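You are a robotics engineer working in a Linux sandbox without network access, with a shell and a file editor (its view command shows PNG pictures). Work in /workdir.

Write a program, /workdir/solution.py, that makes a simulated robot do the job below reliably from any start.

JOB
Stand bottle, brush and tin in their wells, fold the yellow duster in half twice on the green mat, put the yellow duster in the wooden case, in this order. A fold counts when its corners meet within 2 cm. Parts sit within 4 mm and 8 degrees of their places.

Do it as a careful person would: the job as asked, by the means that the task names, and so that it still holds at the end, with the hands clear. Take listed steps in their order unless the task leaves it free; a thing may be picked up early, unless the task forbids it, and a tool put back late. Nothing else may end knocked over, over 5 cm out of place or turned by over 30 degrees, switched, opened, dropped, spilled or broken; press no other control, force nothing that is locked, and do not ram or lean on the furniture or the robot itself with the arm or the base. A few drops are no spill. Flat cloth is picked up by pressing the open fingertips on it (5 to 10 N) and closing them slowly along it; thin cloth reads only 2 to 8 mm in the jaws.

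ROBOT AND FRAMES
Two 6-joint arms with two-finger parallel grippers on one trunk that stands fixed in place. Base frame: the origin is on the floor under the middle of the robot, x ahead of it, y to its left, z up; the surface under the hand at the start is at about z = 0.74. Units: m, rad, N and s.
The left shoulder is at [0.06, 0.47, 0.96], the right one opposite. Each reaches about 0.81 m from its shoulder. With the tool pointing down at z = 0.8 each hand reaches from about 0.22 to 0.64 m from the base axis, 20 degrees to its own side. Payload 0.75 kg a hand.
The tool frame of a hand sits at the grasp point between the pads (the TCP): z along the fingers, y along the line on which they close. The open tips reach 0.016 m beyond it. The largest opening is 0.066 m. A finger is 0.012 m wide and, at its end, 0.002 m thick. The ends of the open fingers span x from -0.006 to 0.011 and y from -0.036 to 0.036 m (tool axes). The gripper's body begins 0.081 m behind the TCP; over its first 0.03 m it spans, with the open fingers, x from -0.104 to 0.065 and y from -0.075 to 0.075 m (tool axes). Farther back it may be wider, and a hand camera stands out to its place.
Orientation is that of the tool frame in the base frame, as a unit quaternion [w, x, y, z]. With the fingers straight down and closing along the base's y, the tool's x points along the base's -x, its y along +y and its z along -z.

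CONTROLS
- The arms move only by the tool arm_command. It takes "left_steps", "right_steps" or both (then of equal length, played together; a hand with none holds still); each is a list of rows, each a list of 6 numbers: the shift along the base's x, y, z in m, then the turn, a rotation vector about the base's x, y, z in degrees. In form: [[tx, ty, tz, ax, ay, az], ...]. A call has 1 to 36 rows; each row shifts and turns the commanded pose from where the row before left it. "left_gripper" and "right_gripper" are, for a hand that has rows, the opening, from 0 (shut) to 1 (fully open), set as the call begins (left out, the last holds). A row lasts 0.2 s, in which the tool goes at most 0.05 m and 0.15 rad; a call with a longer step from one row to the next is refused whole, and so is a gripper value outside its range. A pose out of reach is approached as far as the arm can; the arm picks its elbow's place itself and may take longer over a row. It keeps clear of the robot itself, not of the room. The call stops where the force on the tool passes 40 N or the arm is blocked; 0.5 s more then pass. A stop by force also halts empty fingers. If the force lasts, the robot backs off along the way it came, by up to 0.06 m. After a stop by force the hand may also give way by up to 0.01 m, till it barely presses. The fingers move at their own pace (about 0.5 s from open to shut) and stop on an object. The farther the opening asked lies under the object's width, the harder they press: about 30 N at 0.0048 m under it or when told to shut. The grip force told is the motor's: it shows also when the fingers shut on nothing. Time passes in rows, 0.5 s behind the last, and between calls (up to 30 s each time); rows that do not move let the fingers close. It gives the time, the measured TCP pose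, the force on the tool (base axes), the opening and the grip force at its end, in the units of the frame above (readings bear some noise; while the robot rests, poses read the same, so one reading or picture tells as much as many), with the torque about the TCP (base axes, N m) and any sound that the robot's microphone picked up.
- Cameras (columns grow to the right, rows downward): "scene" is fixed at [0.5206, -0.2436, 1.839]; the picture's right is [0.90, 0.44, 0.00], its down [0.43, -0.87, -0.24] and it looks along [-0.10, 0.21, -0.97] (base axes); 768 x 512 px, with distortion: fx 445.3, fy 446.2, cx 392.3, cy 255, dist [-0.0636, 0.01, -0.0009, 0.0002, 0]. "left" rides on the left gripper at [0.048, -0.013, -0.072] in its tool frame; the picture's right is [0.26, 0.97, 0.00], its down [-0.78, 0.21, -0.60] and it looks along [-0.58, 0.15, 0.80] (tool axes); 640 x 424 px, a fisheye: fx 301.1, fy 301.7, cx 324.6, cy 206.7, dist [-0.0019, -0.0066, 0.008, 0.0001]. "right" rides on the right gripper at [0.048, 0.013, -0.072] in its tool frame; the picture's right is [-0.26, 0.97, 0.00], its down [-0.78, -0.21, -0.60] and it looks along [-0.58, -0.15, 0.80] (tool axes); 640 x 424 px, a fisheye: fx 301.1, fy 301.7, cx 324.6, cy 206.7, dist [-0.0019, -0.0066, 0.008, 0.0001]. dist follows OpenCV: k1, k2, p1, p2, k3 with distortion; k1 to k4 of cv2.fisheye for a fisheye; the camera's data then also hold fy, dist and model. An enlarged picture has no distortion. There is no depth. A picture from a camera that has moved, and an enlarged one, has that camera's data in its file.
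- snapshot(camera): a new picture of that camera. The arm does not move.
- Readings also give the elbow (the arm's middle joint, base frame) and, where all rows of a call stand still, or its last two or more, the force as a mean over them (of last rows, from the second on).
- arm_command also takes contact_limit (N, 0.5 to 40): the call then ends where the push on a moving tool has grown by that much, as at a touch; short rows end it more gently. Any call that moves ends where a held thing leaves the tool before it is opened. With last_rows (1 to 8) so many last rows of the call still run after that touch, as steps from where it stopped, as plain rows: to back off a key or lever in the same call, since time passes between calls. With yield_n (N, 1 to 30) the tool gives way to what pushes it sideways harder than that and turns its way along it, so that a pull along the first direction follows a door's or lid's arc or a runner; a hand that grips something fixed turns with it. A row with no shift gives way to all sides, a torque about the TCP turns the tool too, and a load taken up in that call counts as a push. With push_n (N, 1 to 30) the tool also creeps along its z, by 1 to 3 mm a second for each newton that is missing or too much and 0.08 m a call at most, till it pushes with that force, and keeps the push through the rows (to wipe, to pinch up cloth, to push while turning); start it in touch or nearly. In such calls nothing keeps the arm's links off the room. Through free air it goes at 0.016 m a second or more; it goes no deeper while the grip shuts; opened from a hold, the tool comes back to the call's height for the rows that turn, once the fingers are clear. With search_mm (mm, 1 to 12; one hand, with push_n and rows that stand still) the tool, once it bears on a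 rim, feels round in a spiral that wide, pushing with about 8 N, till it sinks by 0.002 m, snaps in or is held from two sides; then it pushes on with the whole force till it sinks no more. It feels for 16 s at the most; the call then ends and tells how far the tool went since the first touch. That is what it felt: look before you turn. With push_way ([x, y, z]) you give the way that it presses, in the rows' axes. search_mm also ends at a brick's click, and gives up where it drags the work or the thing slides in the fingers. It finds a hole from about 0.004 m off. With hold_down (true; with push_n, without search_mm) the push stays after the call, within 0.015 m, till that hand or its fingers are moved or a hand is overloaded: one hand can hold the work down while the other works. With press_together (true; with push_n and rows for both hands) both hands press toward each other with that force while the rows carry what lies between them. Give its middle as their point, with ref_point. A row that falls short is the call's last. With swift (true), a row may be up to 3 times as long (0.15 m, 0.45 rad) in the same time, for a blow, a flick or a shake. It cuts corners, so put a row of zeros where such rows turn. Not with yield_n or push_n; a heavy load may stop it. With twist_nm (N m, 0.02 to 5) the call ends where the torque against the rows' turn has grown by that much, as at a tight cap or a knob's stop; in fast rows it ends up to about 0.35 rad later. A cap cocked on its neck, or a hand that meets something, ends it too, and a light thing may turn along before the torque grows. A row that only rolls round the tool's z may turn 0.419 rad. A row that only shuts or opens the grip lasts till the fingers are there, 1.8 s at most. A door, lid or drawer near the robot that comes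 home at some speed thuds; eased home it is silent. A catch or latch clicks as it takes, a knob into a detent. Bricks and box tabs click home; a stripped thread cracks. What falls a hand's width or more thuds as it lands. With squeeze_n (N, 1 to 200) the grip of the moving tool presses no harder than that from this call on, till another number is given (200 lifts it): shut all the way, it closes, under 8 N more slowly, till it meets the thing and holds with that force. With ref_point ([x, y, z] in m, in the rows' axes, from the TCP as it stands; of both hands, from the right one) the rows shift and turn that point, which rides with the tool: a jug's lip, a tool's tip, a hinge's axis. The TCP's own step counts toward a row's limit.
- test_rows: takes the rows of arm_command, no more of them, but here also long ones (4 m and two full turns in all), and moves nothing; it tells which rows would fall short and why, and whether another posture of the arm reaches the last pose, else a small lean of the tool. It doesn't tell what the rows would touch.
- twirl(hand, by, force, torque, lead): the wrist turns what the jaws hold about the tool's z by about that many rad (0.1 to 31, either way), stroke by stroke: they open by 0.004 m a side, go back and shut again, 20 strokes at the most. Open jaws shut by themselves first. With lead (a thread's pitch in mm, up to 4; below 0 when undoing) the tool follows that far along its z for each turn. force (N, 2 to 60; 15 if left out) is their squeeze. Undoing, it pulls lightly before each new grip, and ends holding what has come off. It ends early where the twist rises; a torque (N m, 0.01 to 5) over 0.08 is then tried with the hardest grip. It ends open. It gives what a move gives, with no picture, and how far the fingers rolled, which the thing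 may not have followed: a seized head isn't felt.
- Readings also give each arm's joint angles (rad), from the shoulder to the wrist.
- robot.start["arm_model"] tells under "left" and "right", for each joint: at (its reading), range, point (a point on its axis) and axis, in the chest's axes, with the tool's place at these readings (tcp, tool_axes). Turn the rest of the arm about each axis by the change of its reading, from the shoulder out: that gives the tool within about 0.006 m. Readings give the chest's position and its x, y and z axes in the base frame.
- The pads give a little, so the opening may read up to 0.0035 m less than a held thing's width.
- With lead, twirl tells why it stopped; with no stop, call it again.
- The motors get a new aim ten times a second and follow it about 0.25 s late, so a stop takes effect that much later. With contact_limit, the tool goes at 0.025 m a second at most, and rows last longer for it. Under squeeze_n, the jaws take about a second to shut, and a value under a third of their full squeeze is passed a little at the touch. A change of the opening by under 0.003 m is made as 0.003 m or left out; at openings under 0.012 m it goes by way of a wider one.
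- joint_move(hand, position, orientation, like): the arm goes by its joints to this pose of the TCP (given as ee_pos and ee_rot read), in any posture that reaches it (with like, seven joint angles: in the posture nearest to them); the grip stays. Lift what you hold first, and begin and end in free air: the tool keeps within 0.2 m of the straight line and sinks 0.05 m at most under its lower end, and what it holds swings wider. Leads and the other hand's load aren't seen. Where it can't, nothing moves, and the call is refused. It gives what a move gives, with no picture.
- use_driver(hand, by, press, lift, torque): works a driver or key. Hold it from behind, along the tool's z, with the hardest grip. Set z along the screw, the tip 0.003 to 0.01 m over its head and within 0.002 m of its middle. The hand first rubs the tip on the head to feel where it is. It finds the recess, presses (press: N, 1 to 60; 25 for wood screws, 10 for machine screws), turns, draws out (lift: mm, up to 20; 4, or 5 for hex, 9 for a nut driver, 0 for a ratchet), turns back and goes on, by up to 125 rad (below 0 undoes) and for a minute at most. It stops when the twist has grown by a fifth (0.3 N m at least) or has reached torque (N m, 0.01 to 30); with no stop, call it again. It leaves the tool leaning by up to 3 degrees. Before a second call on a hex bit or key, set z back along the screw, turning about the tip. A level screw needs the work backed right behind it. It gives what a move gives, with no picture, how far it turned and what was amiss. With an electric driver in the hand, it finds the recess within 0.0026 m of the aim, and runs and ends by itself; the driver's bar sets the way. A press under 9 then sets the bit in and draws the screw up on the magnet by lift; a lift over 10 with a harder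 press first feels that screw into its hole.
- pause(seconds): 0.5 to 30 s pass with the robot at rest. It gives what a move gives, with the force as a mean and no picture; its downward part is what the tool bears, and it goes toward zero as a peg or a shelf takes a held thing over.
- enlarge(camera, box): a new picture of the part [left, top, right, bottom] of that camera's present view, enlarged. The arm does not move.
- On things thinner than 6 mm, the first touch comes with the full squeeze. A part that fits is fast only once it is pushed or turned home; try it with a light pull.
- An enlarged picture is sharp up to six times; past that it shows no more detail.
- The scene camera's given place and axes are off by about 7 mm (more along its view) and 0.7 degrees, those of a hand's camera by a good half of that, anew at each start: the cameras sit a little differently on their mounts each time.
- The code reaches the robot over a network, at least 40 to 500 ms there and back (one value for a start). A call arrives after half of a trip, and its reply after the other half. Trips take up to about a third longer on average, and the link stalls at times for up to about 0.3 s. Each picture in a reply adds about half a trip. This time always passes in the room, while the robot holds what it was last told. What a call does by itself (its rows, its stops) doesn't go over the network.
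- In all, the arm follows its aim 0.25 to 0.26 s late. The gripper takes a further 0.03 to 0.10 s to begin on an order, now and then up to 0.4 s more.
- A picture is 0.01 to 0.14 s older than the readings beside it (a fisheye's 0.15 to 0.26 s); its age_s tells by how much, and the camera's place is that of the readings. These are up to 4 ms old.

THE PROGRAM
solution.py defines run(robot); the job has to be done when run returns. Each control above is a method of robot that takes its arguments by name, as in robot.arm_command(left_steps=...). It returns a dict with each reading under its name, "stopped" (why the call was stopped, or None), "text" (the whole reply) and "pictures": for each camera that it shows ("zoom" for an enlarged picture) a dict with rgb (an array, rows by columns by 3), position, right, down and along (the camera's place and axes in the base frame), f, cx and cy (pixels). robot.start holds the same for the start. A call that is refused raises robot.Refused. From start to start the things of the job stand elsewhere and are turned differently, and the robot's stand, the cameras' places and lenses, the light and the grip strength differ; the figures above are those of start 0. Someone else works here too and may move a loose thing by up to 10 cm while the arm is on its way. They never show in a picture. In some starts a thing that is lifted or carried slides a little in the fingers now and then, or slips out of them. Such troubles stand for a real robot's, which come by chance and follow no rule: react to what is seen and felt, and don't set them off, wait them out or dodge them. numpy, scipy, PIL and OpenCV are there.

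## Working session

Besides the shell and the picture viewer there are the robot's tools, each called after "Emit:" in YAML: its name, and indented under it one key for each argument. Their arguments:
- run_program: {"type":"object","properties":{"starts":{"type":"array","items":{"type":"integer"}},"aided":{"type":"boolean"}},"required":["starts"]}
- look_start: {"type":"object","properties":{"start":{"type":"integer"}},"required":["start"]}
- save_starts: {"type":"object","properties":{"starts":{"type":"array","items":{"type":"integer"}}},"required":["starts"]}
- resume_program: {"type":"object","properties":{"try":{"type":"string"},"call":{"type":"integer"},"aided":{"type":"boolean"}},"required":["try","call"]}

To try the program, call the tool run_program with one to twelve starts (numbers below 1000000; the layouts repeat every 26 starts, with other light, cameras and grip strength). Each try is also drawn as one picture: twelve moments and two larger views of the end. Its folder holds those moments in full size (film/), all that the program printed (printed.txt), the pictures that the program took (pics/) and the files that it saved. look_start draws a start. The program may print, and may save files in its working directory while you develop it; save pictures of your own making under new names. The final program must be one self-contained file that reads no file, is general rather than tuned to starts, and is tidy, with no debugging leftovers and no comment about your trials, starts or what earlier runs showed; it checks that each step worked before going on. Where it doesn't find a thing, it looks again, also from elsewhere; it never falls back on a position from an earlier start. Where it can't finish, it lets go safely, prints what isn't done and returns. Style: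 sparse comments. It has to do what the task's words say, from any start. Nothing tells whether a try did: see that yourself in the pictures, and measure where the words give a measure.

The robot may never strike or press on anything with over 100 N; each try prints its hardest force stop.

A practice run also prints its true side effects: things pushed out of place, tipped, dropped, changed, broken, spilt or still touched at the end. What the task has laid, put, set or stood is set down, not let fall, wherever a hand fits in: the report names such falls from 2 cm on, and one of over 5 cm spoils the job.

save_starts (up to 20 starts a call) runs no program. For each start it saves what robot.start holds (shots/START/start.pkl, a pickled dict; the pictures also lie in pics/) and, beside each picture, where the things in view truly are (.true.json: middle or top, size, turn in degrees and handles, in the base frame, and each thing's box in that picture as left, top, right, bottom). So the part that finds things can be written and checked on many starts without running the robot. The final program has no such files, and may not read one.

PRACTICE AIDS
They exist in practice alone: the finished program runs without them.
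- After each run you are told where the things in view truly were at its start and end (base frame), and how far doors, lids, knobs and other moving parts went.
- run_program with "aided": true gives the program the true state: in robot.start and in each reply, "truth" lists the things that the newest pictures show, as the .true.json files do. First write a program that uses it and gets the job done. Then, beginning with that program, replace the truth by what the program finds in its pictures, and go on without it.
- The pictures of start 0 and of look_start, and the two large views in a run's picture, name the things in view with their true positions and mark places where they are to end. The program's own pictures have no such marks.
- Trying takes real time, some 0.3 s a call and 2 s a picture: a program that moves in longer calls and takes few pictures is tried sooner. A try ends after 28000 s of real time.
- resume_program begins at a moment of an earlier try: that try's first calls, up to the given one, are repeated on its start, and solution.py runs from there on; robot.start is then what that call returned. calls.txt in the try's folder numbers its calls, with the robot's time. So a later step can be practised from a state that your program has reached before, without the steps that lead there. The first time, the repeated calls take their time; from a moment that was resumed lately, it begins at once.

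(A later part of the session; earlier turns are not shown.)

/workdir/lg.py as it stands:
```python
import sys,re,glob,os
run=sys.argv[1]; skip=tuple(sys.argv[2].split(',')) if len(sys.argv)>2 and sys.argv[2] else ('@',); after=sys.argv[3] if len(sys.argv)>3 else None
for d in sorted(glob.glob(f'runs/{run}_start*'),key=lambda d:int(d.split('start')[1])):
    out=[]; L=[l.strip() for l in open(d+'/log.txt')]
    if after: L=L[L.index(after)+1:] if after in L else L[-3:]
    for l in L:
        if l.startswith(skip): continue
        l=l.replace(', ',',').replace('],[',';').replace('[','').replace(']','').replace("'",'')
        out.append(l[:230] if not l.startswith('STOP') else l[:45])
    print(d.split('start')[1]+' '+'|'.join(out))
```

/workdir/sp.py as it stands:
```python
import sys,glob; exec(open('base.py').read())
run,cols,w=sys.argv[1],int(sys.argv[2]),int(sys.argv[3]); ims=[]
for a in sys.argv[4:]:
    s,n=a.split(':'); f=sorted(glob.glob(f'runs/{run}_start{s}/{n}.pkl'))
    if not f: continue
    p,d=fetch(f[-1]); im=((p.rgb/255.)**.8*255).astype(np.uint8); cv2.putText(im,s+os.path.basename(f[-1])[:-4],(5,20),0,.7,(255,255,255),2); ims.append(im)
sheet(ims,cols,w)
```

```bash
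cd /workdir && cat src/a_geom.py src/b_arm.py
```

```text
import cv2
import numpy as np
from scipy.optimize import least_squares
from scipy.spatial.transform import Rotation

TABLE = 0.74
UP = np.array([0.0, 0.0, 1.0])
SHOULDER = {"left": np.array([0.06, 0.47, 0.96]), "right": np.array([0.06, -0.47, 0.96])}
UPPER_ARM, ELBOW_KINK = np.hypot(0.3, 0.06), np.arctan2(0.06, 0.3)
FOREARM, HAND = 0.3, 0.1997


class Trouble(Exception):
    """A step that could not be done."""


# ---------------------------------------------------------------- geometry

def unit(v):
    return v / (np.linalg.norm(v, axis=-1, keepdims=True) + 1e-12)


def norm(v):
    return np.linalg.norm(v, axis=-1)


def rot(v):
    return cv2.Rodrigues(np.asarray(v, float))[0]


def rotvec(R):
    return Rotation.from_matrix(R).as_rotvec()


def rot_y(a):
    c, s = np.cos(a), np.sin(a)
    return np.array([[c, 0, s], [0, 1, 0], [-s, 0, c]])


def rot_z(a):
    c, s = np.cos(a), np.sin(a)
    return np.array([[c, -s, 0], [s, c, 0], [0, 0, 1]])


def wrap(a, period=2 * np.pi):
    return (a + period / 2) % period - period / 2


def heading(v):
    return np.arctan2(v[1], v[0])


def flat(a):
    return np.array([np.cos(a), np.sin(a), 0.0])


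def at_height(p, z):
    return np.array([p[0], p[1], z])


class Pose:
    def __init__(self, p=(0, 0, 0), R=np.eye(3)):
        self.p, self.R = np.array(p, float), np.array(R, float)

    def __matmul__(self, other):
        if isinstance(other, Pose):
            return Pose(self.p + self.R @ other.p, self.R @ other.R)
        return np.asarray(other, float) @ self.R.T + self.p

    def __add__(self, shift):
        return Pose(self.p + shift, self.R)

    def __sub__(self, shift):
        return Pose(self.p - shift, self.R)

    def inv(self):
        return Pose(-self.R.T @ self.p, self.R.T)

    def nudged(self, x):
        return Pose(self.p + x[:3], rot(x[3:6]) @ self.R)

    def gap(self, other):
        return np.r_[other.p - self.p, rotvec(other.R @ self.R.T)]

    def toward(self, other, t):
        return self.nudged(self.gap(other) * t)

    @property
    def yaw(self):
        return heading(self.R[:, 0])

    @property
    def lean(self):
        return np.arccos(np.clip(self.R[2, 2], -1, 1))


def tool_axes(yaw, tilt=0.0):
    """Fingers closing level and across the heading yaw, leaning toward it by tilt."""
    return rot_z(yaw) @ rot_y(-tilt) @ np.diag([-1.0, 1.0, -1.0])


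def forward(side, q):
    R = rot_z(q[0])
    p = SHOULDER[side] + R @ rot_y(q[1]) @ [0.06, 0, 0.3]
    R = R @ rot_y(q[1] + q[2])
    p = p + R[:, 2] * FOREARM
    R = R @ rot_z(q[3]) @ rot_y(q[4]) @ rot_z(q[5])
    return Pose(p + R[:, 2] * HAND, R)


def inverse(side, pose):
    """Joint angles for a pose; out of reach, those of the stretched arm."""
    w = pose.p - pose.R[:, 2] * HAND - SHOULDER[side]
    waist, r = heading(w), np.hypot(w[0], w[1])
    bend = np.arccos(np.clip((w @ w - UPPER_ARM ** 2 - FOREARM ** 2) / (2 * UPPER_ARM * FOREARM), -1, 1))
    lift = np.arctan2(r, w[2]) - np.arctan2(FOREARM * np.sin(bend), UPPER_ARM + FOREARM * np.cos(bend))
    M = (rot_z(waist) @ rot_y(lift + bend)).T @ pose.R
    return np.array([waist, lift - ELBOW_KINK, bend + ELBOW_KINK, np.arctan2(M[1, 2], M[0, 2]),
                     np.arccos(np.clip(M[2, 2], -1, 1)), np.arctan2(M[2, 1], -M[2, 0])])


class Picture:
    def __init__(self, data):
        self.rgb = np.asarray(data["rgb"])
        u, _, v = np.linalg.svd(np.array([data["right"], data["down"], data["along"]], float).T)
        self.told = self.pose = Pose(data["position"], u @ v)
        self.focal = np.array([data["f"], data.get("fy", data["f"])], float)
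        self.middle = np.array([data["cx"], data["cy"]], float)
        self.model = data.get("model")
        self.dist = np.array(data.get("dist", np.zeros(5)), float)
        self.size = np.array(self.rgb.shape[1::-1])
        self.hidden = np.zeros(self.rgb.shape[:2], np.uint8)

    def project(self, points, pose=None):
        pose = pose or self.pose
        c = (np.asarray(points, float) - pose.p) @ pose.R
        xy, z = c[..., :2], c[..., 2:]
        if self.model == "fisheye":
            r = norm(xy)[..., None] + 1e-12
            t = np.arctan2(r, z)
            xy = xy / r * t * (1 + np.polyval(np.r_[self.dist[3::-1], 0], t * t))
        else:
            xy = xy / np.maximum(z, 1e-3)
            if self.dist.any():
                k1, k2, p1, p2, k3 = self.dist
                r2 = (xy ** 2).sum(-1, keepdims=True)
                skew = 2 * xy * (xy @ [p2, p1])[..., None] + r2 * [p2, p1]
                xy = xy * (1 + np.polyval([k3, k2, k1, 0], np.minimum(r2, 1.5))) + skew
        return xy * self.focal + self.middle

    def rays(self, pixels):
        pixels = np.asarray(pixels, float)
        q = ((pixels - self.middle) / self.focal).reshape(-1, 1, 2)
        if self.model == "fisheye":
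            q = cv2.fisheye.undistortPoints(q, np.eye(3), self.dist[:4])
        elif self.dist.any():
            q = cv2.undistortPoints(q, np.eye(3), self.dist)
        d = np.c_[q.reshape(-1, 2), np.ones(len(q))] @ self.pose.R.T
        return unit(d).reshape(pixels.shape[:-1] + (3,))

    def on_plane(self, pixels, z):
        d = self.rays(pixels)
        return self.pose.p + d * (z - self.pose.p[2]) / np.minimum(d[..., 2:], -1e-3)

    def holds(self, pixels, margin=0):
        inside = ((pixels >= margin) & (pixels <= self.size - 1 - margin)).all(-1)
        if self.model == "fisheye":
            inside &= norm(pixels - self.middle) < 315 - margin
        return inside

    def box(self, points, margin=0):
        uv = self.project(points)
        low = np.clip(uv.min(0) - margin, 0, self.size - 24)
        high = np.clip(uv.max(0) + margin, low + 24, self.size)
        return [int(v) for v in np.r_[low, high]]


# ---------------------------------------------------------------- arms

JOINT_PLAY = np.array([0.5, 0.5, 1.0, 2.0, 2.0, 3.0]) / 1e3
FULL_OPEN = 0.066


def friction_leads(q):
    """How far the command has to lead joints that turn back, and joints that turn ahead."""
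    wrist = UPPER_ARM * np.sin(q[1] + ELBOW_KINK) + FOREARM * np.sin(q[1] + q[2])
    hand = HAND * (np.sin(q[1] + q[2]) * np.cos(q[4]) + np.cos(q[1] + q[2]) * np.sin(q[4]) * np.cos(q[3]))
    return np.array([[-2.0, -3 - 74 * wrist - 23 * hand, -14.0, -3.0, -3.5, -3.5],
                     [1.5, 9 - 26 * wrist - 25 * hand, -1.0, 3.0, 3.5, 3.0]]) / 1e3


def slack(q):
    """How far a posture is from the stretched arm, the straight wrist and the joints' ends (rad)."""
    return min(q[2] - 0.45, 2.95 - q[2], q[4] - 0.28, 2.15 - q[4], 2.9 - abs(q[3]), 3.0 - abs(q[5]), 1.25 - q[1])


def tip_offset(R, width=0.0):
    """From the TCP to the middle of the fingertips, at the height of their lowest corner."""
    tips = np.array([[x, y * width / 2, 0.016] for x in (-0.0015, 0.0085) for y in (-1, 1)]) @ R.T
    return at_height(tips.mean(0), tips[:, 2].min())


def on_tips(point, R, width=0.0):
    return Pose(point - tip_offset(R, width), R)


class Arm:
    """One arm. Poses and joint angles are the true ones: the readings corrected by the surveyed offsets."""

    def __init__(self, rig, side):
        self.rig, self.side = rig, side
        self.sign = 1 if side == "left" else -1
        self.offsets, self.mount_error = np.zeros(6), np.zeros(6)
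        self.mount = self.read.inv() @ Picture(rig.state["pictures"][side]).told
        self.way, self.learned = np.zeros(6), np.zeros((2, 6))
        self.command, self.q, self.rests = self.read, self.joints, 0

    def reading(self, name):
        return self.rig.state[f"{self.side}_{name}"]

    @property
    def read(self):
        w, x, y, z = self.reading("ee_rot")
        return Pose(self.reading("ee_pos"), Rotation.from_quat([x, y, z, w]).as_matrix())

    @property
    def joints(self):
        return inverse(self.side, self.read) + self.offsets

    @property
    def pose(self):
        return forward(self.side, self.joints)

    @property
    def aim(self):
        return forward(self.side, self.q)

    @property
    def width(self):
        return self.reading("grip_width")

    @property
    def tip(self):
        pose = self.pose
        return pose.p + tip_offset(pose.R, self.width)

    @property
    def camera(self):
        return self.mount.nudged(self.mount_error)

    def rebase(self, learn=True):
        """Take up the path from where the arm has got to; a free arm also shows its friction."""
        self.q = self.joints
        back, ahead = friction_leads(self.q)
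        if learn and np.abs(self.way[1:3]).min() == 1:
            self.rests += 1
            due = forward(self.side, self.q - self.offsets + back + (ahead - back) * (self.way + 1) / 2)
            self.command = self.command.toward(due, 1 / self.rests)
        lead = inverse(self.side, self.command) + self.offsets - self.q
        back, ahead = np.array([back, ahead]) + self.learned
        way = 2 * (lead - back) / np.maximum(ahead - back, 1e-3) - 1
        if learn:
            way = np.where(np.abs(self.way) == 1, self.way * 2, way)
            self.learned += [(way < -1) * (lead - back), (way > 1) * (lead - ahead)]
            wider, most = self.learned[1] - self.learned[0], 0.4 * np.diff(friction_leads(self.q), axis=0)[0]
            excess = wider - np.clip(wider, -most, most)
            self.learned += [excess * (way >= 0), -excess * (way < 0)]
        self.way = np.clip(way, -1, 1)

    def resync(self):
        self.command, self.rests = self.read, 1
        self.learned[:] = 0
        self.rebase(learn=False)

    def commands(self, path):
        out = []
        for q in path:
            self.way = np.clip(self.way + (q - self.q) / JOINT_PLAY, -1, 1)
            self.q = q
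            back, ahead = friction_leads(q) + self.learned
            out.append(forward(self.side, q - self.offsets + back + (ahead - back) * (self.way + 1) / 2))
        return out

    def reach(self, point, R, width=0.0, quiet=False):
        """A pose with the fingertips at the point, leaning away from R only as far as the reach demands."""
        axis = np.cross(UP, flat(heading(SHOULDER[self.side] - point)))
        best, most = None, -np.inf
        for lean in sorted(np.arange(-0.4, 0.85, 0.025), key=abs):
            pose = on_tips(point, rot(axis * lean) @ R, width)
            room = slack(inverse(self.side, pose))
            if room > 0.12:
                return pose
            if room > most:
                best, most = pose, room
        quiet or print('out of reach', self.side, point, most)  #dev
        return best

    def swing(self, pose, step=0.04):
        """Joint path straight through joint space."""
        goal = inverse(self.side, pose)
        fine = [forward(self.side, q) for q in np.linspace(self.q, goal, 9)]
        gaps = np.array([a.gap(b) for a, b in zip(fine, fine[1:])])
        n = int(8 * max(norm(gaps[:, :3]).max() / step, norm(gaps[:, 3:]).max() / min(0.13, 4 * step))) + 1
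        return list(np.linspace(self.q, goal, n + 1)[1:])

    def follow(self, poses, step=0.04, **options):
        return self.rig.move({self: poses}, step, **options)

    def grip(self, width, rows=1, **options):
        return self.rig.play({self: [self.q] * rows}, grips={self: width}, **options)

    def look(self):
        pic = Picture(self.rig.robot.snapshot(camera=self.side)["pictures"][self.side])
        pic.q = inverse(self.side, pic.told @ self.mount.inv())
        pic.tool = forward(self.side, pic.q + self.offsets)
        pic.pose = pic.tool @ self.camera
        pic.hidden = finger_mask(pic, self.width)
        return pic


class Rig:
    def __init__(self, robot):
        self.robot, self.state = robot, robot.start
        self.left, self.right = self.arms = Arm(self, "left"), Arm(self, "right")
        self.overview = Picture(robot.start["pictures"]["scene"])

    def send(self, rows, grips=None, **options):
        """Run rows of [shift, turn]; returns why they were stopped, or None."""
        options.update({arm.side + "_gripper": float(np.clip(w / FULL_OPEN, 0, 1)) for arm, w in (grips or {}).items()})
        steps = {arm.side + "_steps": [[round(float(v), 7) for v in np.r_[g[:3], np.degrees(g[3:])]] for g in gaps]
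                 for arm, gaps in rows.items()}
        for i in range(0, len(next(iter(rows.values()))), 36):
            self.state = self.robot.arm_command(**{name: r[i:i + 36] for name, r in steps.items()}, **options)
            if self.state["stopped"]:
                print('STOP', self.state["stopped"][11:90])  #dev
                for arm in rows:
                    arm.resync()
                return self.state["stopped"]
        return None

    def play(self, paths, rest=0, holding=False, **options):
        """Run joint paths side by side. Unless something is held, go on where a thing leaves the fingers."""
        n = max(len(path) for path in paths.values()) + rest
        paths = {arm: path + path[-1:] * (n - len(path)) for arm, path in paths.items()}
        for _ in range(3):
            rows = {arm: [] for arm in paths}
            for poses in zip(*[arm.commands(path) for arm, path in paths.items()]):
                gaps = [arm.command.gap(pose) for arm, pose in zip(paths, poses)]
                parts = int(max(max(norm(g[:3]) / 0.049, norm(g[3:]) / 0.147) for g in gaps)) + 1
                for arm, pose, gap in zip(paths, poses, gaps):
                    rows[arm] += [gap / parts] * parts
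                    arm.command = pose
            stop = self.send(rows, **options)
            if not stop or holding or "left the tool" not in stop:
                break
            done = sum(norm(np.array(path) - arm.q) for arm, path in paths.items()).argmin()
            paths = {arm: path[done:] for arm, path in paths.items()}
        return stop

    def move(self, routes, step=0.03, free=True, **options):
        """Straight lines through the poses, the arms keeping in step."""
        if free:
            for arm in routes:
                arm.rebase()
        paths, last = {arm: [] for arm in routes}, [arm.aim for arm in routes]
        for poses in zip(*routes.values()):
            gaps = [a.gap(b) for a, b in zip(last, poses)]
            n = int(max(max(norm(g[:3]) / step, norm(g[3:]) / 0.1) for g in gaps)) + 1
            for arm, start, gap in zip(routes, last, gaps):
                paths[arm] += [inverse(arm.side, start.nudged(gap * (i + 1) / n)) for i in range(n)]
            last = poses
        return self.play(paths, **options)

    def nudge(self, gaps, n=2, rest=1, **options):
        """Shift and turn the commands as they stand, keeping the press of arms that are in touch."""
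        gaps = {arm: np.r_[gap, np.zeros(6 - len(gap))] for arm, gap in gaps.items()}
        n = max(n, int(max(max(norm(g[:3]) / 0.04, norm(g[3:]) / 0.12) for g in gaps.values())) + 1)
        for arm, gap in gaps.items():
            arm.command, arm.q = arm.command.nudged(gap), inverse(arm.side, arm.aim.nudged(gap))
        return self.send({arm: [gap / n] * n + [0 * gap] * rest for arm, gap in gaps.items()}, **options)

    def settle(self, goals, within=0.002, tries=2, **options):
        for _ in range(tries):
            if max(norm(arm.pose.p - pose.p) for arm, pose in goals.items()) > within:
                self.move({arm: [pose] for arm, pose in goals.items()}, 0.008, **options)

    def land(self, goals, press, grips=None):
        """Set the fingertips down at the goals, make sure that they touch, and press by aiming deeper."""
        self.move({arm: [pose + UP * 0.035, pose + UP * 0.014] for arm, pose in goals.items()}, grips=grips)
        self.move({arm: [pose + UP * 0.012, pose + UP * 0.004] for arm, pose in goals.items()}, 0.004)
        for arm in goals:
            arm.rebase()
        self.nudge({arm: arm.pose.gap(pose) for arm, pose in goals.items()}, 3, 1)
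        sinking = list(goals)
        for _ in range(4):
            heights = {arm: arm.tip[2] for arm in sinking}
            self.nudge({arm: -UP * press for arm in sinking}, 2, 1)
            print('land', ['%.1f>%.1f F%.0f' % ((z - TABLE) * 1e3, (a.tip[2] - TABLE) * 1e3, a.reading('force')[2]) for a, z in heights.items()])  #dev
            sinking = [arm for arm, z in heights.items() if z - arm.tip[2] > 0.25 * press]
            if not sinking:
                break

    def lift(self, arms, height, **options):
        for arm in arms:
            arm.q = arm.joints
        self.move({arm: [arm.aim + UP * 0.004, arm.aim + UP * 0.012] for arm in arms}, 0.006, False, **options)
        return self.move({arm: [arm.aim + UP * (height - 0.012)] for arm in arms}, 0.02, False, **options)

    def travel(self, goals, step=0.04, **options):
        for arm in goals:
            arm.rebase()
        return self.play({arm: arm.swing(pose, step) for arm, pose in goals.items()}, **options)

    def aside(self, *arms):
        return self.travel({a: Pose([0.3, a.sign * 0.5, 0.98], tool_axes(-a.sign * 0.3)) for a in arms or self.arms})

    def park(self, *arms, **options):
        return self.travel({a: Pose([0.24, a.sign * 0.66, 1.0], tool_axes(a.sign * 0.3)) for a in arms or self.arms},
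                           **options)

    def look(self, points=None):
        """A picture from the scene camera, enlarged on the points if there are any."""
        if points is None:
            pic = Picture(self.robot.snapshot(camera="scene")["pictures"]["scene"])
        else:
            pic = Picture(self.robot.enlarge(camera="scene", box=self.overview.box(points, 3))["pictures"]["zoom"])
        pic.pose = self.overview.pose
        return pic
```

```bash
cd /workdir && cat src/e_parts.py src/g_wells.py p3.py base.py
```

```text
# ---------------------------------------------------------------- room for the hand

def lattice(low, high, gap):
    axes = [np.linspace(a, b, int((b - a) / gap) + 2) for a, b in zip(low, high)]
    points = np.stack(np.meshgrid(*axes), -1).reshape(-1, 3)
    return points[((points == low) | (points == high)).any(1)]


HAND_BODY = np.vstack([lattice([-0.04, -0.075, -0.15], [0.04, 0.075, -0.081], 0.026),
                       lattice([-0.104, -0.028, -0.16], [-0.04, 0.028, -0.081], 0.026),
                       lattice([0.03, -0.025, -0.11], [0.065, 0.025, -0.065], 0.02)])
FINGER = np.array([[x, y, z] for z in np.r_[16:-20:-5, -28:-65:-12]
                   for x in np.linspace(np.interp(z, [-58, 16], [-17, -1.5]), np.interp(z, [-40, 16], [19, 8.5]), 3)
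                   for y in (0, np.interp(z, [-40, 16], [22, 2]))]) / 1e3


def hand_points(width):
    finger = FINGER + [0, width / 2, 0]
    return np.vstack([HAND_BODY, finger, finger * [1, -1, 1]])


class Solid:
    """An upright prism with rounded sides, standing on the origin of its pose."""

    def __init__(self, pose, half, height, radius=0.0):
        self.pose, self.half, self.height, self.radius = pose, np.array(half), height, radius

    def distance(self, points):
        p = (points - self.pose.p) @ self.pose.R
        side = np.abs(p[..., :2]) - self.half
        side = norm(side.clip(0)) + side.max(-1).clip(None, 0) - self.radius
        top = np.abs(p[..., 2] - self.height / 2) - self.height / 2
        return np.hypot(side.clip(0), top.clip(0)) + np.maximum(side, top).clip(None, 0)


STAND = Solid(Pose([0, 0, 0]), [0.18, 0.8], 0.83)


def case_solids(case):
    x, y = CASE_HALF - WALL / 2
    return [Solid(case @ Pose([k * x, 0, 0]), [WALL / 2, y], CASE_HIGH) for k in (-1, 1)] + \
           [Solid(case @ Pose([0, k * y, 0]), [x, WALL / 2], CASE_HIGH) for k in (-1, 1)]


def room(poses, points, solids):
    """The least gap between points that ride on the poses and the solids."""
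    points = np.vstack([pose @ points for pose in poses])
    return min(solid.distance(points).min() for solid in solids + [STAND])


# ---------------------------------------------------------------- the parts

def cover(pic, points):
    """Mark what lies behind a convex thing as hidden."""
    if ((points - pic.pose.p) @ pic.pose.R[:, 2]).max() > 0:
        cv2.fillConvexPoly(pic.hidden, cv2.convexHull(np.clip(pic.project(points), -3e3, 3e3).astype(np.int32)), 255)


class Part:
    """A thing that goes into a well. Its pose is that of its foot; a long one lies along its x."""

    def __init__(self, name, shapes, half, radius, height, hold, mark):
        self.name, self.shapes, self.half, self.radius = name, shapes, np.array(half), radius
        self.height, self.hold, self.mark = height, hold, mark
        self.width, self.round = 2 * (half[1] + radius), radius > 0
        self.pose, self.seated = None, False
        self.well = Pose([WELL_X, WELL_Y[name], FLOOR], rot_z(np.pi / 2))
        rims = [ring(radius, z, 12) if self.round else rectangle(self.half, z, 0.015, 0) for z in (0, height / 2, height)]
        self.points = np.vstack([rim[0] for rim in rims])

    @property
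    def solid(self):
        return Solid(self.pose, self.half, self.height, self.radius)

    def hull(self, pose):
        return pose @ (self.points + unit(self.points * [1, 1, 0]) * 0.002)

    def turns(self):
        """The turns about its upright axis that leave it looking the same."""
        return [Pose(R=rot_z(a)) for a in np.arange(0, 2 * np.pi - 0.01, np.pi / 12 if self.round else np.pi)]

    def like(self, pose, other):
        """The pose, among those that look the same, that is turned most like the other."""
        turn = wrap((pose.inv() @ other).yaw)
        return pose @ Pose(R=rot_z(turn if self.round else turn - wrap(turn, np.pi)))

    def grasp(self, tilt):
        """The hand's pose in the part's frame."""
        axes = tool_axes(0, tilt)
        return Pose(UP * self.hold - axes @ [0.003, 0, 0.004], axes)

    def fit(self, pic, pose, spread, search=True):
        fits = [fit_shape(pic, shape, pose, spread, pic.hidden, search) for shape in self.shapes]
        return next((fit for fit in fits if fit.share > 0.6), max(fits, key=lambda fit: fit.share))

    def guesses(self, pic, low, high):
        """Places where a patch of the part's size and colour stands out on all sides."""
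        cue, z, inner, outer = self.mark
        view = TopView(pic, low, high, TABLE + z, 0.002)
        feature = cue(*sample(tones(cv2.GaussianBlur(pic.rgb, (0, 0), 1)), view.pixels).transpose(2, 0, 1))
        clear = view.seen & (sample(pic.hidden, view.pixels) == 0)
        x, y = np.mgrid[-28:29, -28:29] * view.cell
        found = []
        for yaw in [0.0] if self.round else np.arange(12) * np.pi / 12:
            u, v = x * np.cos(yaw) + y * np.sin(yaw), y * np.cos(yaw) - x * np.sin(yaw)
            out = np.hypot(u, v) - self.radius if self.round else np.maximum(np.abs(u) - self.half[0], np.abs(v) - self.half[1])
            sector = np.round(np.arctan2(v / self.width, u / (self.half[0] + self.radius) / 2) * 4 / np.pi) % 8
            inside, around = ((out > a) & (out < b) for a, b in (inner, outer))
            zones = [inside] + [around & (sector == k) for k in range(8)]
            inside, *around = [cv2.filter2D(feature, -1, np.float32(zone / zone.sum())) for zone in zones]
            steps = np.sort(inside - around, 0)
            score = (0.3 * steps[0] + 0.4 * steps[1] + 0.3 * steps[2]) * clear
            peaks = np.argwhere((score == cv2.dilate(score, np.ones((21, 21)))) & (score > 0.07))
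            found += [(score[i, j], Pose(at_height(view.point(j, i), TABLE), rot_z(yaw))) for i, j in peaks]
        best = []
        for score, pose in sorted(found, key=lambda f: -f[0]):
            if len(best) < 3 and all(norm(pose.p - other.p) > 0.02 for other in best):
                best.append(pose)
        return best

    def find(self, pic, low, high, closer=None):
        """Where it stands in that area, or None. closer takes a picture of a place."""
        for pose in self.guesses(pic, low, high):
            view = closer(pose) if closer else pic
            fit = self.fit(view, pose, np.hstack([np.diag(level_spread(0.003, 0.1)), sway(view, pose, 0.003, 0.003)]))
            if fit.share > 0.4 and fit.count > 14:
                return Pose(at_height(fit.pose.p, TABLE), rot_z(fit.pose.yaw))
        return None


def all_parts():
    blue = lambda red, warm, light: 3 * np.clip(-0.1 - red - warm, 0, 0.7)
    pale = lambda red, warm, light: 3 * np.minimum(red, 0.1) + 2 * warm + 1.2 * light
    lid = lambda red, warm, light: red - 1.5 * warm + 1.2 * light
    return [Part("bottle", [bottle_shape], [0, 0], BOTTLE_R, 0.084, 0.04, (blue, 0.06, (-0.008, 0.001), (0.01, 0.02))),
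            Part("brush", [brush_shape], BRUSH_HALF, 0, 0.038, 0.029, (pale, 0.038, (-0.012, -0.002), (0.002, 0.014))),
            Part("tin", [tin_shape, glaring_tin_shape], [0, 0], TIN_R, 0.034, 0.027,
                 (lid, 0.034, (-0.01, -0.002), (0.003, 0.01)))]


# ---------------------------------------------------------------- the case and its wells

AREA = np.array([[0.17, -0.3, TABLE], [0.82, 0.66, TABLE]])
CASE_BOX = corners_of([0, 0, CASE_HIGH / 2], np.r_[CASE_HALF, CASE_HIGH / 2])
HIGH, HOVER = TABLE + 0.165, INSERT_TOP - FLOOR + 0.006


class Slipped(Trouble):
    pass


class Bench:
    """Where the case and the parts are, and how the left hand moves them."""

    def __init__(self, rig, case):
        self.rig, self.arm, self.case, self.parts = rig, rig.left, case, all_parts()
        self.cloth = []

    def solids(self, but=None):
        return case_solids(self.case) + [p.solid for p in self.parts if p is not but and p.pose is not None]

    def set_case(self, pose):
        self.case = Pose(at_height(pose.p, TABLE), rot_z(pose.yaw))
        for part in self.parts:
            if part.seated:
                part.pose = self.case @ part.well

    def fit_case(self, pic, guess, spread, held=None):
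        filled = [part for part in self.parts if part.seated or part is held]
        for part in filled:
            cover(pic, part.hull(guess @ part.well) if part.seated else part.hull(part.pose))
        return fit_shape(pic, lambda eye: case_shape(eye, [p.name for p in filled if p.seated]), guess, spread, pic.hidden)

    def see_case(self, guess=None):
        """Find the case again from above."""
        self.rig.park()
        for _ in range(3):
            guess = guess or self.case
            pic = self.rig.look(guess @ corners_of([0, 0, 0.015], [0.17, 0.145, 0.015]))
            fit = self.fit_case(pic, guess, level_spread(0.012, 0.1))
            print('case %.2f' % fit.share, mm(fit.pose.p - guess.p)[:2], '%.1f' % np.degrees(fit.pose.yaw))  #dev
            if fit.share > 0.45:
                return self.set_case(fit.pose)
            guess = find_case(self.rig)
        raise Trouble("the case is not in sight")

    def locate(self, parts):
        """Find loose parts from above; failing that, with the hand's camera from several places."""
        rig, arm = self.rig, self.arm
        rig.park()
        for part in parts:
            part.pose = None
        for view in [None] + [(x, y) for y in (0.25, 0.45, 0.05) for x in (0.3, 0.52)]:
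            if view is None:
                pic, (low, high) = rig.look(), AREA
            else:
                point = np.array([*view, TABLE + 0.2])
                rig.travel({arm: arm.reach(point, tool_axes(heading(point - SHOULDER[arm.side])))},
                           grips={arm: FULL_OPEN}, rest=1)
                pic, low, high = arm.look(), np.maximum(point - 0.2, AREA[0]), np.minimum(point + 0.25, AREA[1])
            closer = None if view else lambda pose: rig.look(corners_of(pose.p + UP * 0.04, 0.06))
            keep(pic, f'locate{view}')  #dev
            cover(pic, self.case @ CASE_BOX)
            for part in self.parts:
                if part.pose is not None:
                    cover(pic, part.hull(part.pose))
                elif part in parts:
                    part.pose = part.find(pic, low, high, closer)
                    (view or not part.pose) and print('found', part.name, view, part.pose and mm(part.pose.p)[:2])  #dev
            if all(part.pose is not None for part in parts):
                return
        raise Trouble("not found: " + ", ".join(part.name for part in parts if part.pose is None))

    def ease(self, poses, width, solids):
        """Over 1 where the poses are well in reach and leave the hand room."""
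        free = min(slack(inverse(self.arm.side, pose)) for pose in poses)
        return free - 1 if free < 0 else min(free / 0.15, room(poses, hand_points(width), solids) / 0.008, 1.5)

    def plan(self, part, goal):
        """One grasp that suits both places: the part's pose at each, and the hand's on it."""
        solids, plans = self.solids(part), []
        for tilt in np.radians([0, 8, 16, 24, 32, 40, -8, -16]):
            hand, ends = part.grasp(tilt), []
            for place, width in ((part.pose, part.width + 0.02), (goal, part.width + 0.002)):
                options = []
                for turn in part.turns():
                    pose = place @ turn @ hand
                    way = UP if place is goal else -pose.R[:, 2]
                    ease = self.ease([pose + way * d for d in (0, 0.02, 0.05)], width, solids)
                    options.append((ease - 0.08 * abs(inverse(self.arm.side, pose)[5]), place @ turn))
                ends.append(max(options, key=lambda option: option[0]))
            eases = sorted(ease for ease, _ in ends)
            plans.append((eases[0] + 0.3 * eases[1] - 0.8 * abs(tilt), eases[0], ends[0][1], ends[1][1], hand))
        best = max(plans, key=lambda plan: plan[0])
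        print(part.name, '%.1f/%.0f' % (best[1], np.degrees(np.arcsin(best[4].R[0, 2]))))  #dev
        return best[1:]

    def sight(self, part, near, shift):
        """The standing part as the hand's camera sees it, or None."""
        pic = self.arm.look()
        fit = part.fit(pic, near, np.hstack([np.diag(level_spread(shift, 8 * shift)), sway(pic, near, 0.003, 0.006)]))
        self.n = getattr(self, 'n', 0) + 1; keep(pic, f'{part.name}{self.n:02d}_see', near=(near.p, near.R))  #dev
        (fit.share < .5 or norm(fit.pose.p - near.p) > .007) and print('see %.2f' % fit.share, mm(fit.pose.p - near.p, near.yaw))  #dev
        if fit.share < 0.42 or fit.count < 20:
            return None
        middle = fit.pose @ (UP * part.hold)
        return Pose(middle - UP * part.hold, near.R if part.round else rot_z(fit.pose.yaw))

    def take(self, part, goal):
        """Pick the part up. Returns its pose at the goal and the hand's pose on it."""
        rig, arm = self.rig, self.arm
        opening = min(part.width + 0.024, FULL_OPEN)
        for _ in range(5):
            _, place, to, hand = self.plan(part, goal)
            back = -(place @ hand).R[:, 2]
            above = back * (HIGH - (place @ hand).p[2]) / back[2]
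            rig.travel({arm: place @ hand + above}, grips={arm: FULL_OPEN}, rest=1)
            seen = self.sight(part, place, 0.007)
            if seen is not None and norm(seen.p - place.p) < 0.025:
                place = Pose(at_height(seen.p, TABLE), seen.R)
                arm.follow([place @ hand + back * (part.height + 0.035 - part.hold)], 0.025, rest=1)
                seen = self.sight(part, place, 0.003)
            if seen is not None and norm(seen.p - place.p) < 0.015:
                place = seen
                arm.follow([place @ hand + back * (part.height + 0.025 - part.hold), place @ hand], 0.012,
                           grips={arm: opening}, rest=1)
                place = self.sight(part, place, 0.001) or place
                rig.settle({arm: place @ hand}, 0.003, 1)
                arm.grip(0, 5)
                print('shut %.1f' % (arm.width * 1e3), mm(arm.pose.p - (place @ hand).p, place.yaw))  #dev
                if -0.005 < arm.width - part.width < 0.002:
                    shift = (place.inv() @ arm.pose.p - hand.p) * [1, 0, 1]
                    return to, hand + shift
                arm.grip(opening, 3)
            arm.follow([arm.aim + back * (HIGH - arm.aim.p[2]) / back[2]], 0.02)
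            self.locate([part])
        raise Trouble(f"the {part.name} could not be picked up")

    def glide(self, poses, step, **options):
        """Straight lines for the hand, which turns the way its joints allow."""
        arm, path = self.arm, []
        arm.rebase()
        start, q = arm.aim.p, arm.q
        for pose in poses:
            goal = inverse(arm.side, pose)
            n = int(max(norm(pose.p - start) / step, np.abs(goal - q).max() / 0.13)) + 1
            path += [inverse(arm.side, Pose(start + (pose.p - start) * t, forward(arm.side, q + (goal - q) * t).R))
                     for t in np.linspace(0, 1, n + 1)[1:]]
            start, q = pose.p, goal
        return self.rig.play({arm: path}, **options)

    def check_hold(self, part):
        if self.arm.width < part.width - 0.008:
            raise Slipped(f"the {part.name} slipped out of the hand")

    def carry(self, part, to, hand, least):
        """Bring the part over its goal on the lowest way that has room."""
        arm, start, end, solids = self.arm, self.arm.pose, to @ hand, self.solids(part)
        points = np.vstack([hand_points(part.width), hand.inv() @ part.points])
        a, b = (inverse(arm.side, pose) for pose in (start, end))
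        turned = forward(arm.side, (a + b) / 2).R
        ways = []
        for height in np.arange(least, 0.125, 0.02):
            z = TABLE + hand.p[2] + height
            for aside in (0, 0.06, -0.06, 0.11, -0.11):
                via = (start.p + end.p) / 2 + np.cross(UP, unit(end.p - start.p)) * aside
                way = [Pose(at_height(p, z), R) for p, R in ((start.p, start.R), (via, turned), (end.p, end.R))]
                if slack(inverse(arm.side, way[1])) > 0.02 or not aside:
                    gap = room([p.toward(q, t) for p, q in zip(way, way[1:]) for t in np.linspace(0.1, 0.9, 9)], points, solids)
                    ways.append((min(gap, 0.013) - 0.05 * height - 0.005 * abs(aside), way))
        way = max(ways, key=lambda option: option[0])[1]
        self.rig.lift([arm], way[0].p[2] - start.p[2], holding=True)
        self.check_hold(part)
        self.glide(way[1:], 0.025, holding=True, rest=1)
        print('carried', mm(way[0].p - start.p)[2], '%.1f' % (arm.width * 1e3))  #dev
        self.check_hold(part)

    def in_hand(self, part, pic, hand):
        """The hand's pose on the held part: between the jaws it can only slide and swivel."""
        pose, (x, y, z) = pic.tool @ hand.inv(), pic.tool.R.T
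        turn = lambda axis: np.r_[np.cross(axis, pose.p - pic.tool.p), axis]
        spread = np.array([np.r_[x * 0.003, 0, 0, 0], np.r_[y * 0.0007, 0, 0, 0], np.r_[z * 0.004, 0, 0, 0],
                           turn(x) * 0.004, turn(y) * 0.1, turn(z) * 0.006]).T
        fit = part.fit(pic, pose, spread)
        self.share = fit.share  #dev
        return fit.pose.inv() @ pic.tool if fit.share > 0.45 else hand

    def release(self, part, gap):
        arm = self.arm
        arm.grip(part.width + gap, 4)
        arm.q = arm.joints
        arm.follow([arm.aim + UP * 0.004, arm.aim + UP * 0.025], 0.008, free=False)
        back = -arm.aim.R[:, 2]
        arm.follow([arm.aim + back * (part.height + 0.01 - part.hold)], 0.02, grips={arm: FULL_OPEN}, rest=1)

    def rise(self):
        self.arm.follow([Pose(at_height(self.arm.aim.p, max(HIGH, self.arm.aim.p[2])), self.arm.aim.R)])

    def put_aside(self, part, spot):
        arm = self.arm
        to, hand = self.take(part, Pose(spot))
        self.carry(part, to, hand, 0.02)
        hand = self.in_hand(part, arm.look(), hand)
        arm.follow([to @ hand + UP * 0.01, to @ hand - UP * 0.001], 0.008, holding=True, rest=1)
        self.release(part, 0.012)
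        self.rise()
        part.pose = to

    def over_well(self, part, case, hand):
        """From one picture: the case, the hand's pose on the part, and the part's pose in its well."""
        self.check_hold(part)
        pic = self.arm.look()
        self.n += 1; keep(pic, f'{part.name}{self.n:02d}_over', case=(case.p, case.R), hand=(hand.p, hand.R))  #dev
        hand = self.in_hand(part, pic, hand)
        part.pose = pic.tool @ hand.inv()
        well = case @ part.well
        spread = np.hstack([sway(pic, case, 0.003, 0.006), np.diag(level_spread(0.003, 0.01))])
        spread[:3, -1] = 0.02 * np.cross(UP, case.p - well.p)
        spread[5, -1] = 0.02
        fit = self.fit_case(pic, case, spread, part)
        self.info = '%.1f/%.1f/%d' % (self.share, fit.share, fit.count)  #dev
        case = fit.pose if fit.share > 0.4 and fit.count > 25 else case
        return case, hand, part.like(case @ part.well, part.pose)

    def corner_first(self, part, seat, hand):
        """Dip the tilted part's low corner into the well, walk it to the wall in light touches, and set it upright."""
        arm, way = self.arm, self.case.R @ unit(np.array([-1.0, -1.0, 0]))

        def held(tilt, shift, depth):
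            R = rot(np.cross(UP, way) * tilt) @ seat.R
            height = INSERT_TOP - FLOOR - depth - (part.points @ R.T)[:, 2].min()
            return Pose(seat.p + way * shift + UP * height, R) @ hand

        depth = -0.004
        self.depth = []  #dev
        arm.rebase()
        for shift in np.linspace(-0.005, 0.005, 5):
            deeper = np.clip(depth + 0.007, 0.008, 0.016)
            arm.follow([held(0.22, shift, depth - 0.0015), held(0.22, shift, deeper)], 0.004, free=False, holding=True)
            depth = deeper + arm.aim.p[2] - arm.pose.p[2]
            self.depth.append(round(depth * 1e3))  #dev
            arm.q = arm.joints
        arm.follow([held(0.22, 0.004, depth - 0.001), held(0.08, 0.003, depth - 0.001), held(0, 0.001, depth),
                    held(0, 0, max(depth + 0.003, 0.014))], 0.003, free=False, holding=True, rest=1)

    def insert(self, part):
        arm = self.arm
        to, hand = self.take(part, self.case @ part.well)
        self.carry(part, to, hand, 0.04)
        case, hand, seat = self.over_well(part, self.case, hand)
        for _ in range(4):
            for _ in range(3):
                self.glide([seat @ hand + UP * HOVER], 0.01, holding=True, rest=1)
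                case, hand, seat = self.over_well(part, case, hand)
                if norm(seat.p + UP * HOVER - part.pose.p) < 0.005:
                    break
            t0 = mm(seat.p - part.pose.p),  #dev
            self.corner_first(part, seat, hand)
            case, hand, seat = self.over_well(part, case, hand)
            miss = seat.inv() @ part.pose
            print(*t0, self.depth, '>', mm(miss.p), '%.0f' % np.degrees(miss.lean))  #dev
            if miss.p[2] < 0.0045 and miss.lean < 0.09:
                break
            self.rig.lift([arm], 0.03, holding=True)
        self.release(part, 0.005)
        part.seated = True
        self.set_case(self.case)
        self.rise()

    def swept(self, goal, points):
        return np.min([Solid(self.case.toward(goal, t), CASE_HALF, 1).distance(points) for t in np.linspace(0, 1, 12)], 0)

    def in_the_way(self, goal):
        gaps = [(part, *(self.swept(g, part.pose @ part.points).min() for g in (goal, self.case)))
                for part in self.parts if not part.seated]
        return [part for part, gap, now in gaps if gap < min(0.03, now - 0.004)]

    def working_place(self):
        """A place for the case with all wells in easy reach and few parts in the way."""
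        places = [Pose([x, y, TABLE]) for x in np.arange(0.36, self.case.p[0] + 0.02, 0.02)
                  for y in np.arange(self.case.p[1], 0.4, 0.02)]
        return min(places, key=lambda place: len(self.in_the_way(place)) + 2 * norm(place.p - self.case.p)
                   + 30 * max(0, norm((place @ self.parts[-1].well.p - SHOULDER[self.arm.side])[:2]) - 0.595))

    def free_spot(self, part, goal):
        spots = np.array([[x, y, TABLE] for x in np.arange(0.3, 0.56, 0.02) for y in np.arange(0.15, 0.6, 0.02)])
        gap = np.min([self.swept(goal, spots)] + [p.solid.distance(spots) for p in self.parts if p is not part], 0)
        return spots[(norm(spots - part.pose.p) + 10 * (0.085 - gap).clip(0)).argmin()]

    def slide(self, goal):
        """Slide the case along the table by its wall."""
        rig, arm = self.rig, self.arm
        way, opening, options = unit(goal.p - self.case.p), 0.03, []
        loose = [p.solid for p in self.parts if not p.seated]
        inside = [p.solid for p in self.parts if p.seated] + self.cloth
        for point, along, _ in zip(*rectangle(CASE_HALF - WALL / 2, 0.014, 0.015, 0.025)):
            for facing_way in (along, -along) if point[0] < INSERT_X - 0.02 else ():
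                poses = [arm.reach(place @ point, tool_axes(place.yaw + heading(facing_way)), quiet=True)
                         for place in (self.case.toward(goal, t) for t in np.linspace(0, 1, 6))]
                ease = min(self.ease(poses, opening, loose), self.ease(poses[:1], opening, inside))
                lever = abs(np.cross(self.case.R @ point, way)[2])
                lean = max(np.arccos(-pose.R[2, 2]) for pose in poses)
                options.append((min(ease, 1) - 6 * lever - 2 * lean - 0.05 * abs(inverse(arm.side, poses[0])[5]), poses))
        poses = max(options, key=lambda option: option[0])[1]
        rig.travel({arm: Pose(at_height(poses[0].p, HIGH), poses[0].R)}, grips={arm: FULL_OPEN})
        arm.follow([poses[0] + UP * 0.06], rest=1)
        pic = arm.look()
        fit = self.fit_case(pic, self.case, sway(pic, self.case, 0.005, 0.012))
        print('wall %.2f' % fit.share, mm((fit.pose @ self.case.inv() @ poses[0]).p - poses[0].p), mm(self.case.inv() @ poses[0].p)[:2])  #dev
        if fit.share < 0.4:
            self.rise()
            return self.see_case()
        shift = fit.pose @ (self.case.inv() @ poses[0].p) - poses[0].p
        poses = [pose + shift * [1, 1, 0] for pose in poses]
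        arm.follow([poses[0] + UP * 0.03, poses[0]], 0.015, grips={arm: opening}, rest=1)
        arm.grip(0, 4)
        if 0.002 < arm.width < 0.011:
            arm.follow(poses[1:], 0.012, free=False, rest=1)
            for _ in range(2):
                rig.nudge({arm: (poses[-1].p - arm.pose.p) * [1, 1, 0]})
        before, after = (Pose(pose.p * [1, 1, 0], rot_z(heading(pose.R[:, 1]))) for pose in (poses[0], arm.pose))
        arm.grip(0.02, 3)
        rig.lift([arm], 0.04)
        self.rise()
        self.see_case(after @ before.inv() @ self.case)
def run(robot):
    rig,case=surveyed(robot); b=Bench(rig,case); b.see_case(); b.locate(b.parts); home=b.case
    goal=b.working_place()
    def retry(f,p):
        for _ in range(3):
            try: return f()
            except Slipped as e:
                print('SLIPPED',check(b,p)); b.arm.grip(.066,2); b.rise(); b.locate([p])
    for p in b.in_the_way(goal): retry(lambda:b.put_aside(p,b.free_spot(p,goal)),p)
    b.slide(goal)
    for p in b.parts: retry(lambda:b.insert(p),p)
    print('PARTS')
    b.slide(Pose([.5,.53,TABLE],rot_z(EIGHTH)))
    d=Duster(rig); L,R=rig.arms
    yaw,k=d.overview(np.array([.5,-.17,TABLE]),.33).box(0)
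    below,yaw=d.first_fold(k,yaw); gaps(rig,'e1',yaw,[(0,3),(1,2)])
    yaw,k=d.overview((below[L]+below[R])/2+flat(yaw)*.06,.22).box(yaw)
    G,s,v=d.second_fold(k[1],k[0]); m=G+(v-s)*.062; gaps(rig,'e2',heading(s),ALL)
    d.pat(G,unit(s-v)); o=d.overview(m,.11); gaps(rig,'pat',heading(s),ALL)
    yaw,k=o.box(heading(s)); rig.where=[.45,.3,TABLE]
    d.stow(k[3],unit(k[3]-k[1]),b.case); rig.park(); gaps(rig,'CASE',0,ALL); keep(rig.look(cube(b.case.p,[.17,.17,0])),'case')
    b.slide(home); gaps(rig,'HOME',0,ALL)
for _f in sorted(__import__('glob').glob('src/[a-y]_*.py'))+['dev.py']: exec(open('/workdir/'+_f).read())
np.set_printoptions(linewidth=200,suppress=True,precision=4)
def draw(pic,shape,pose,hidden=None,im=None,k=1):
    if im is None: im=cv2.resize(pic.rgb,None,fx=k,fy=k,interpolation=cv2.INTER_CUBIC)
    pts,uv,n,step=seen_edges(pic,shape,pose,hidden)
    if len(uv)==0: return im
    off=match_edges(cv2.GaussianBlur(pic.rgb.astype(np.float32),(0,0),.7),uv,n,step,2.5)
    for p,o in zip(uv,off): cv2.circle(im,tuple(np.round(((p+.5)*k-.5)*8).astype(int)),9,(0,255,255) if abs(o)<1 else (255,0,255),-1,cv2.LINE_AA,3)
    return im
def sheet(ims,cols,w,out='v/a.png'):
    ims=[cv2.resize(i,(w,int(i.shape[0]*w/i.shape[1])),interpolation=cv2.INTER_AREA) for i in ims]; rows=[]
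    for i in range(0,len(ims),cols):
        r=ims[i:i+cols]; h=max(x.shape[0] for x in r); R=np.zeros((h,w*cols,3),np.uint8)
        for j,x in enumerate(r): R[:x.shape[0],j*w:(j+1)*w]=x
        rows.append(R)
    cv2.imwrite(out,np.vstack(rows)[...,::-1])
import glob
class A: pass
def replay(f):
    p,d=fetch(f); b=Bench.__new__(Bench); b.parts=all_parts(); b.n=0; b.case=Pose(*d['case']); b.arm=A(); b.arm.look=lambda:p
    part=next(x for x in b.parts if x.name in os.path.basename(f))
    for x in b.parts[:b.parts.index(part)]: x.seated=True
    global keep; keep=lambda *a,**k:0
    c,h,seat=b.over_well(part,b.case,Pose(*d['hand'])); filled=[x.name for x in b.parts if x.seated]
    im=draw(p,lambda e:case_shape(e,filled),c or b.case,p.hidden); im=draw(p,part.shapes[0],part.pose,None,im=im); im[p.hidden>0]=im[p.hidden>0]*.8
    return b.info,im
def see(f):
    p,d=fetch(f); part=next(x for x in all_parts() if x.name in os.path.basename(f)); near=Pose(*d['near'])
    fit=part.fit(p,near,np.hstack([np.diag(level_spread(.007,.056)),sway(p,near,.003,.006)]))
    return draw(p,part.shapes[0],fit.pose,p.hidden)
```

```bash
cd /workdir && python3 sp.py 079 4 400 0:turned 0:in 0:case 0:shut3 3:turned 3:in 3:case 3:shut3 10:turned 10:in 10:case 10:shut3 && python3 lg.py 079 wall,case,at,off,h1,moved,land,astride,scoop,G,stair,up2,dep,STOP,below,own,held,tip,e2,e1,V
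```

```text
0 MAT 1,9,5;-2,8,10;-6,2,8 max 10/13|shut 1.9 -2,1,2 4,7,5;0,7,9;-7,4,8 max 11/12|turned -265 2,9,5;-1,8,7;-8,2,8 max 12/13|in 1.9 -9,11,10;-12,11,12;-27,8,10 max 28/30|CASE -9,11,9;-11,11,12;-27,8,9 max 28/30|43,-45
2 MAT 8,2,1;-3,9,5;-7,4,6 max 15/16|shut 2.7 2,2,2 9,0,1;0,9,4;-5,5,5 max 16/16|turned -268 10,3,1;-1,8,5;-13,10,5 max 24/24|in 2.5 1,7,1;-9,13,7;-28,20,2 max 34/34|CASE 1,7,1;-8,13,7;-28,20,2 max 34/34|33,-62
3 MAT 8,-3,3;-5,12,2;-9,10,4 max 22/22|shut 8.3 3,0,1 9,-2,4;-2,13,1;-7,13,3 max 22/22|turned -261 10,1,4;-7,12,2;-17,12,2 max 29/29|in 2.3 6,0,4;-7,13,6;-23,18,0 max 34/34|CASE 6,0,4;-7,13,6;-23,18,0 max 34/34|34,-63
5 MAT -1,7,3;9,36,7;3,21,2 max 37/38|shut 2.4 0,3,3 5,5,3;21,31,7;12,20,2 max 37/38|turned -284 3,6,4;9,36,5;0,24,5 max 37/38|in 2.4 -2,7,8;2,33,25;-16,27,23 max 33/42|CASE -2,7,8;2,33,25;-17,27,23 max 33/42|62,-30
10 MAT 4,12,4;1,2,12;-13,-4,8 max 23/23|shut 1.9 1,2,2 7,11,4;5,2,12;-20,7,9 max 28/28|turned -267 3,12,5;4,1,14;-46,9,3 max 51/52|in 1.9 6,11,4;5,0,14;-54,22,0 max 63/65|CASE 7,11,4;5,0,14;-54,22,0 max 63/65|45,-87
13 out of reach left  0.407 -0.183  0.74  0.007947593923310015|EXC Trouble(a corner of the duster is not where it was seen) (run,1779),(second_fold,1299),(take_layers,1272)
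22 MAT 9,0,3;1,5,13;0,-1,8 max 9/14|shut 5.0 5,1,2 12,-2,3;5,4,12;0,-1,9 max 12/14|turned -264 12,1,3;4,5,10;-7,1,10 max 19/20|in 1.6 12,-1,3;4,1,13;-13,5,12 max 26/27|CASE 13,-1,3;5,1,13;-12,5,12 max 26/27|40,-67
28 MAT 0,7,0;3,24,4;-11,20,4 max 25/25|shut 3.0 4,1,2 2,6,1;2,22,4;-12,19,4 max 22/23|turned -266 0,6,1;-10,20,5;-28,20,3 max 34/35|in 2.6 -1,8,1;-11,22,5;-32,25,0 max 41/41|CASE -1,8,1;-11,22,5;-32,25,0 max 41/41|32,-60
```

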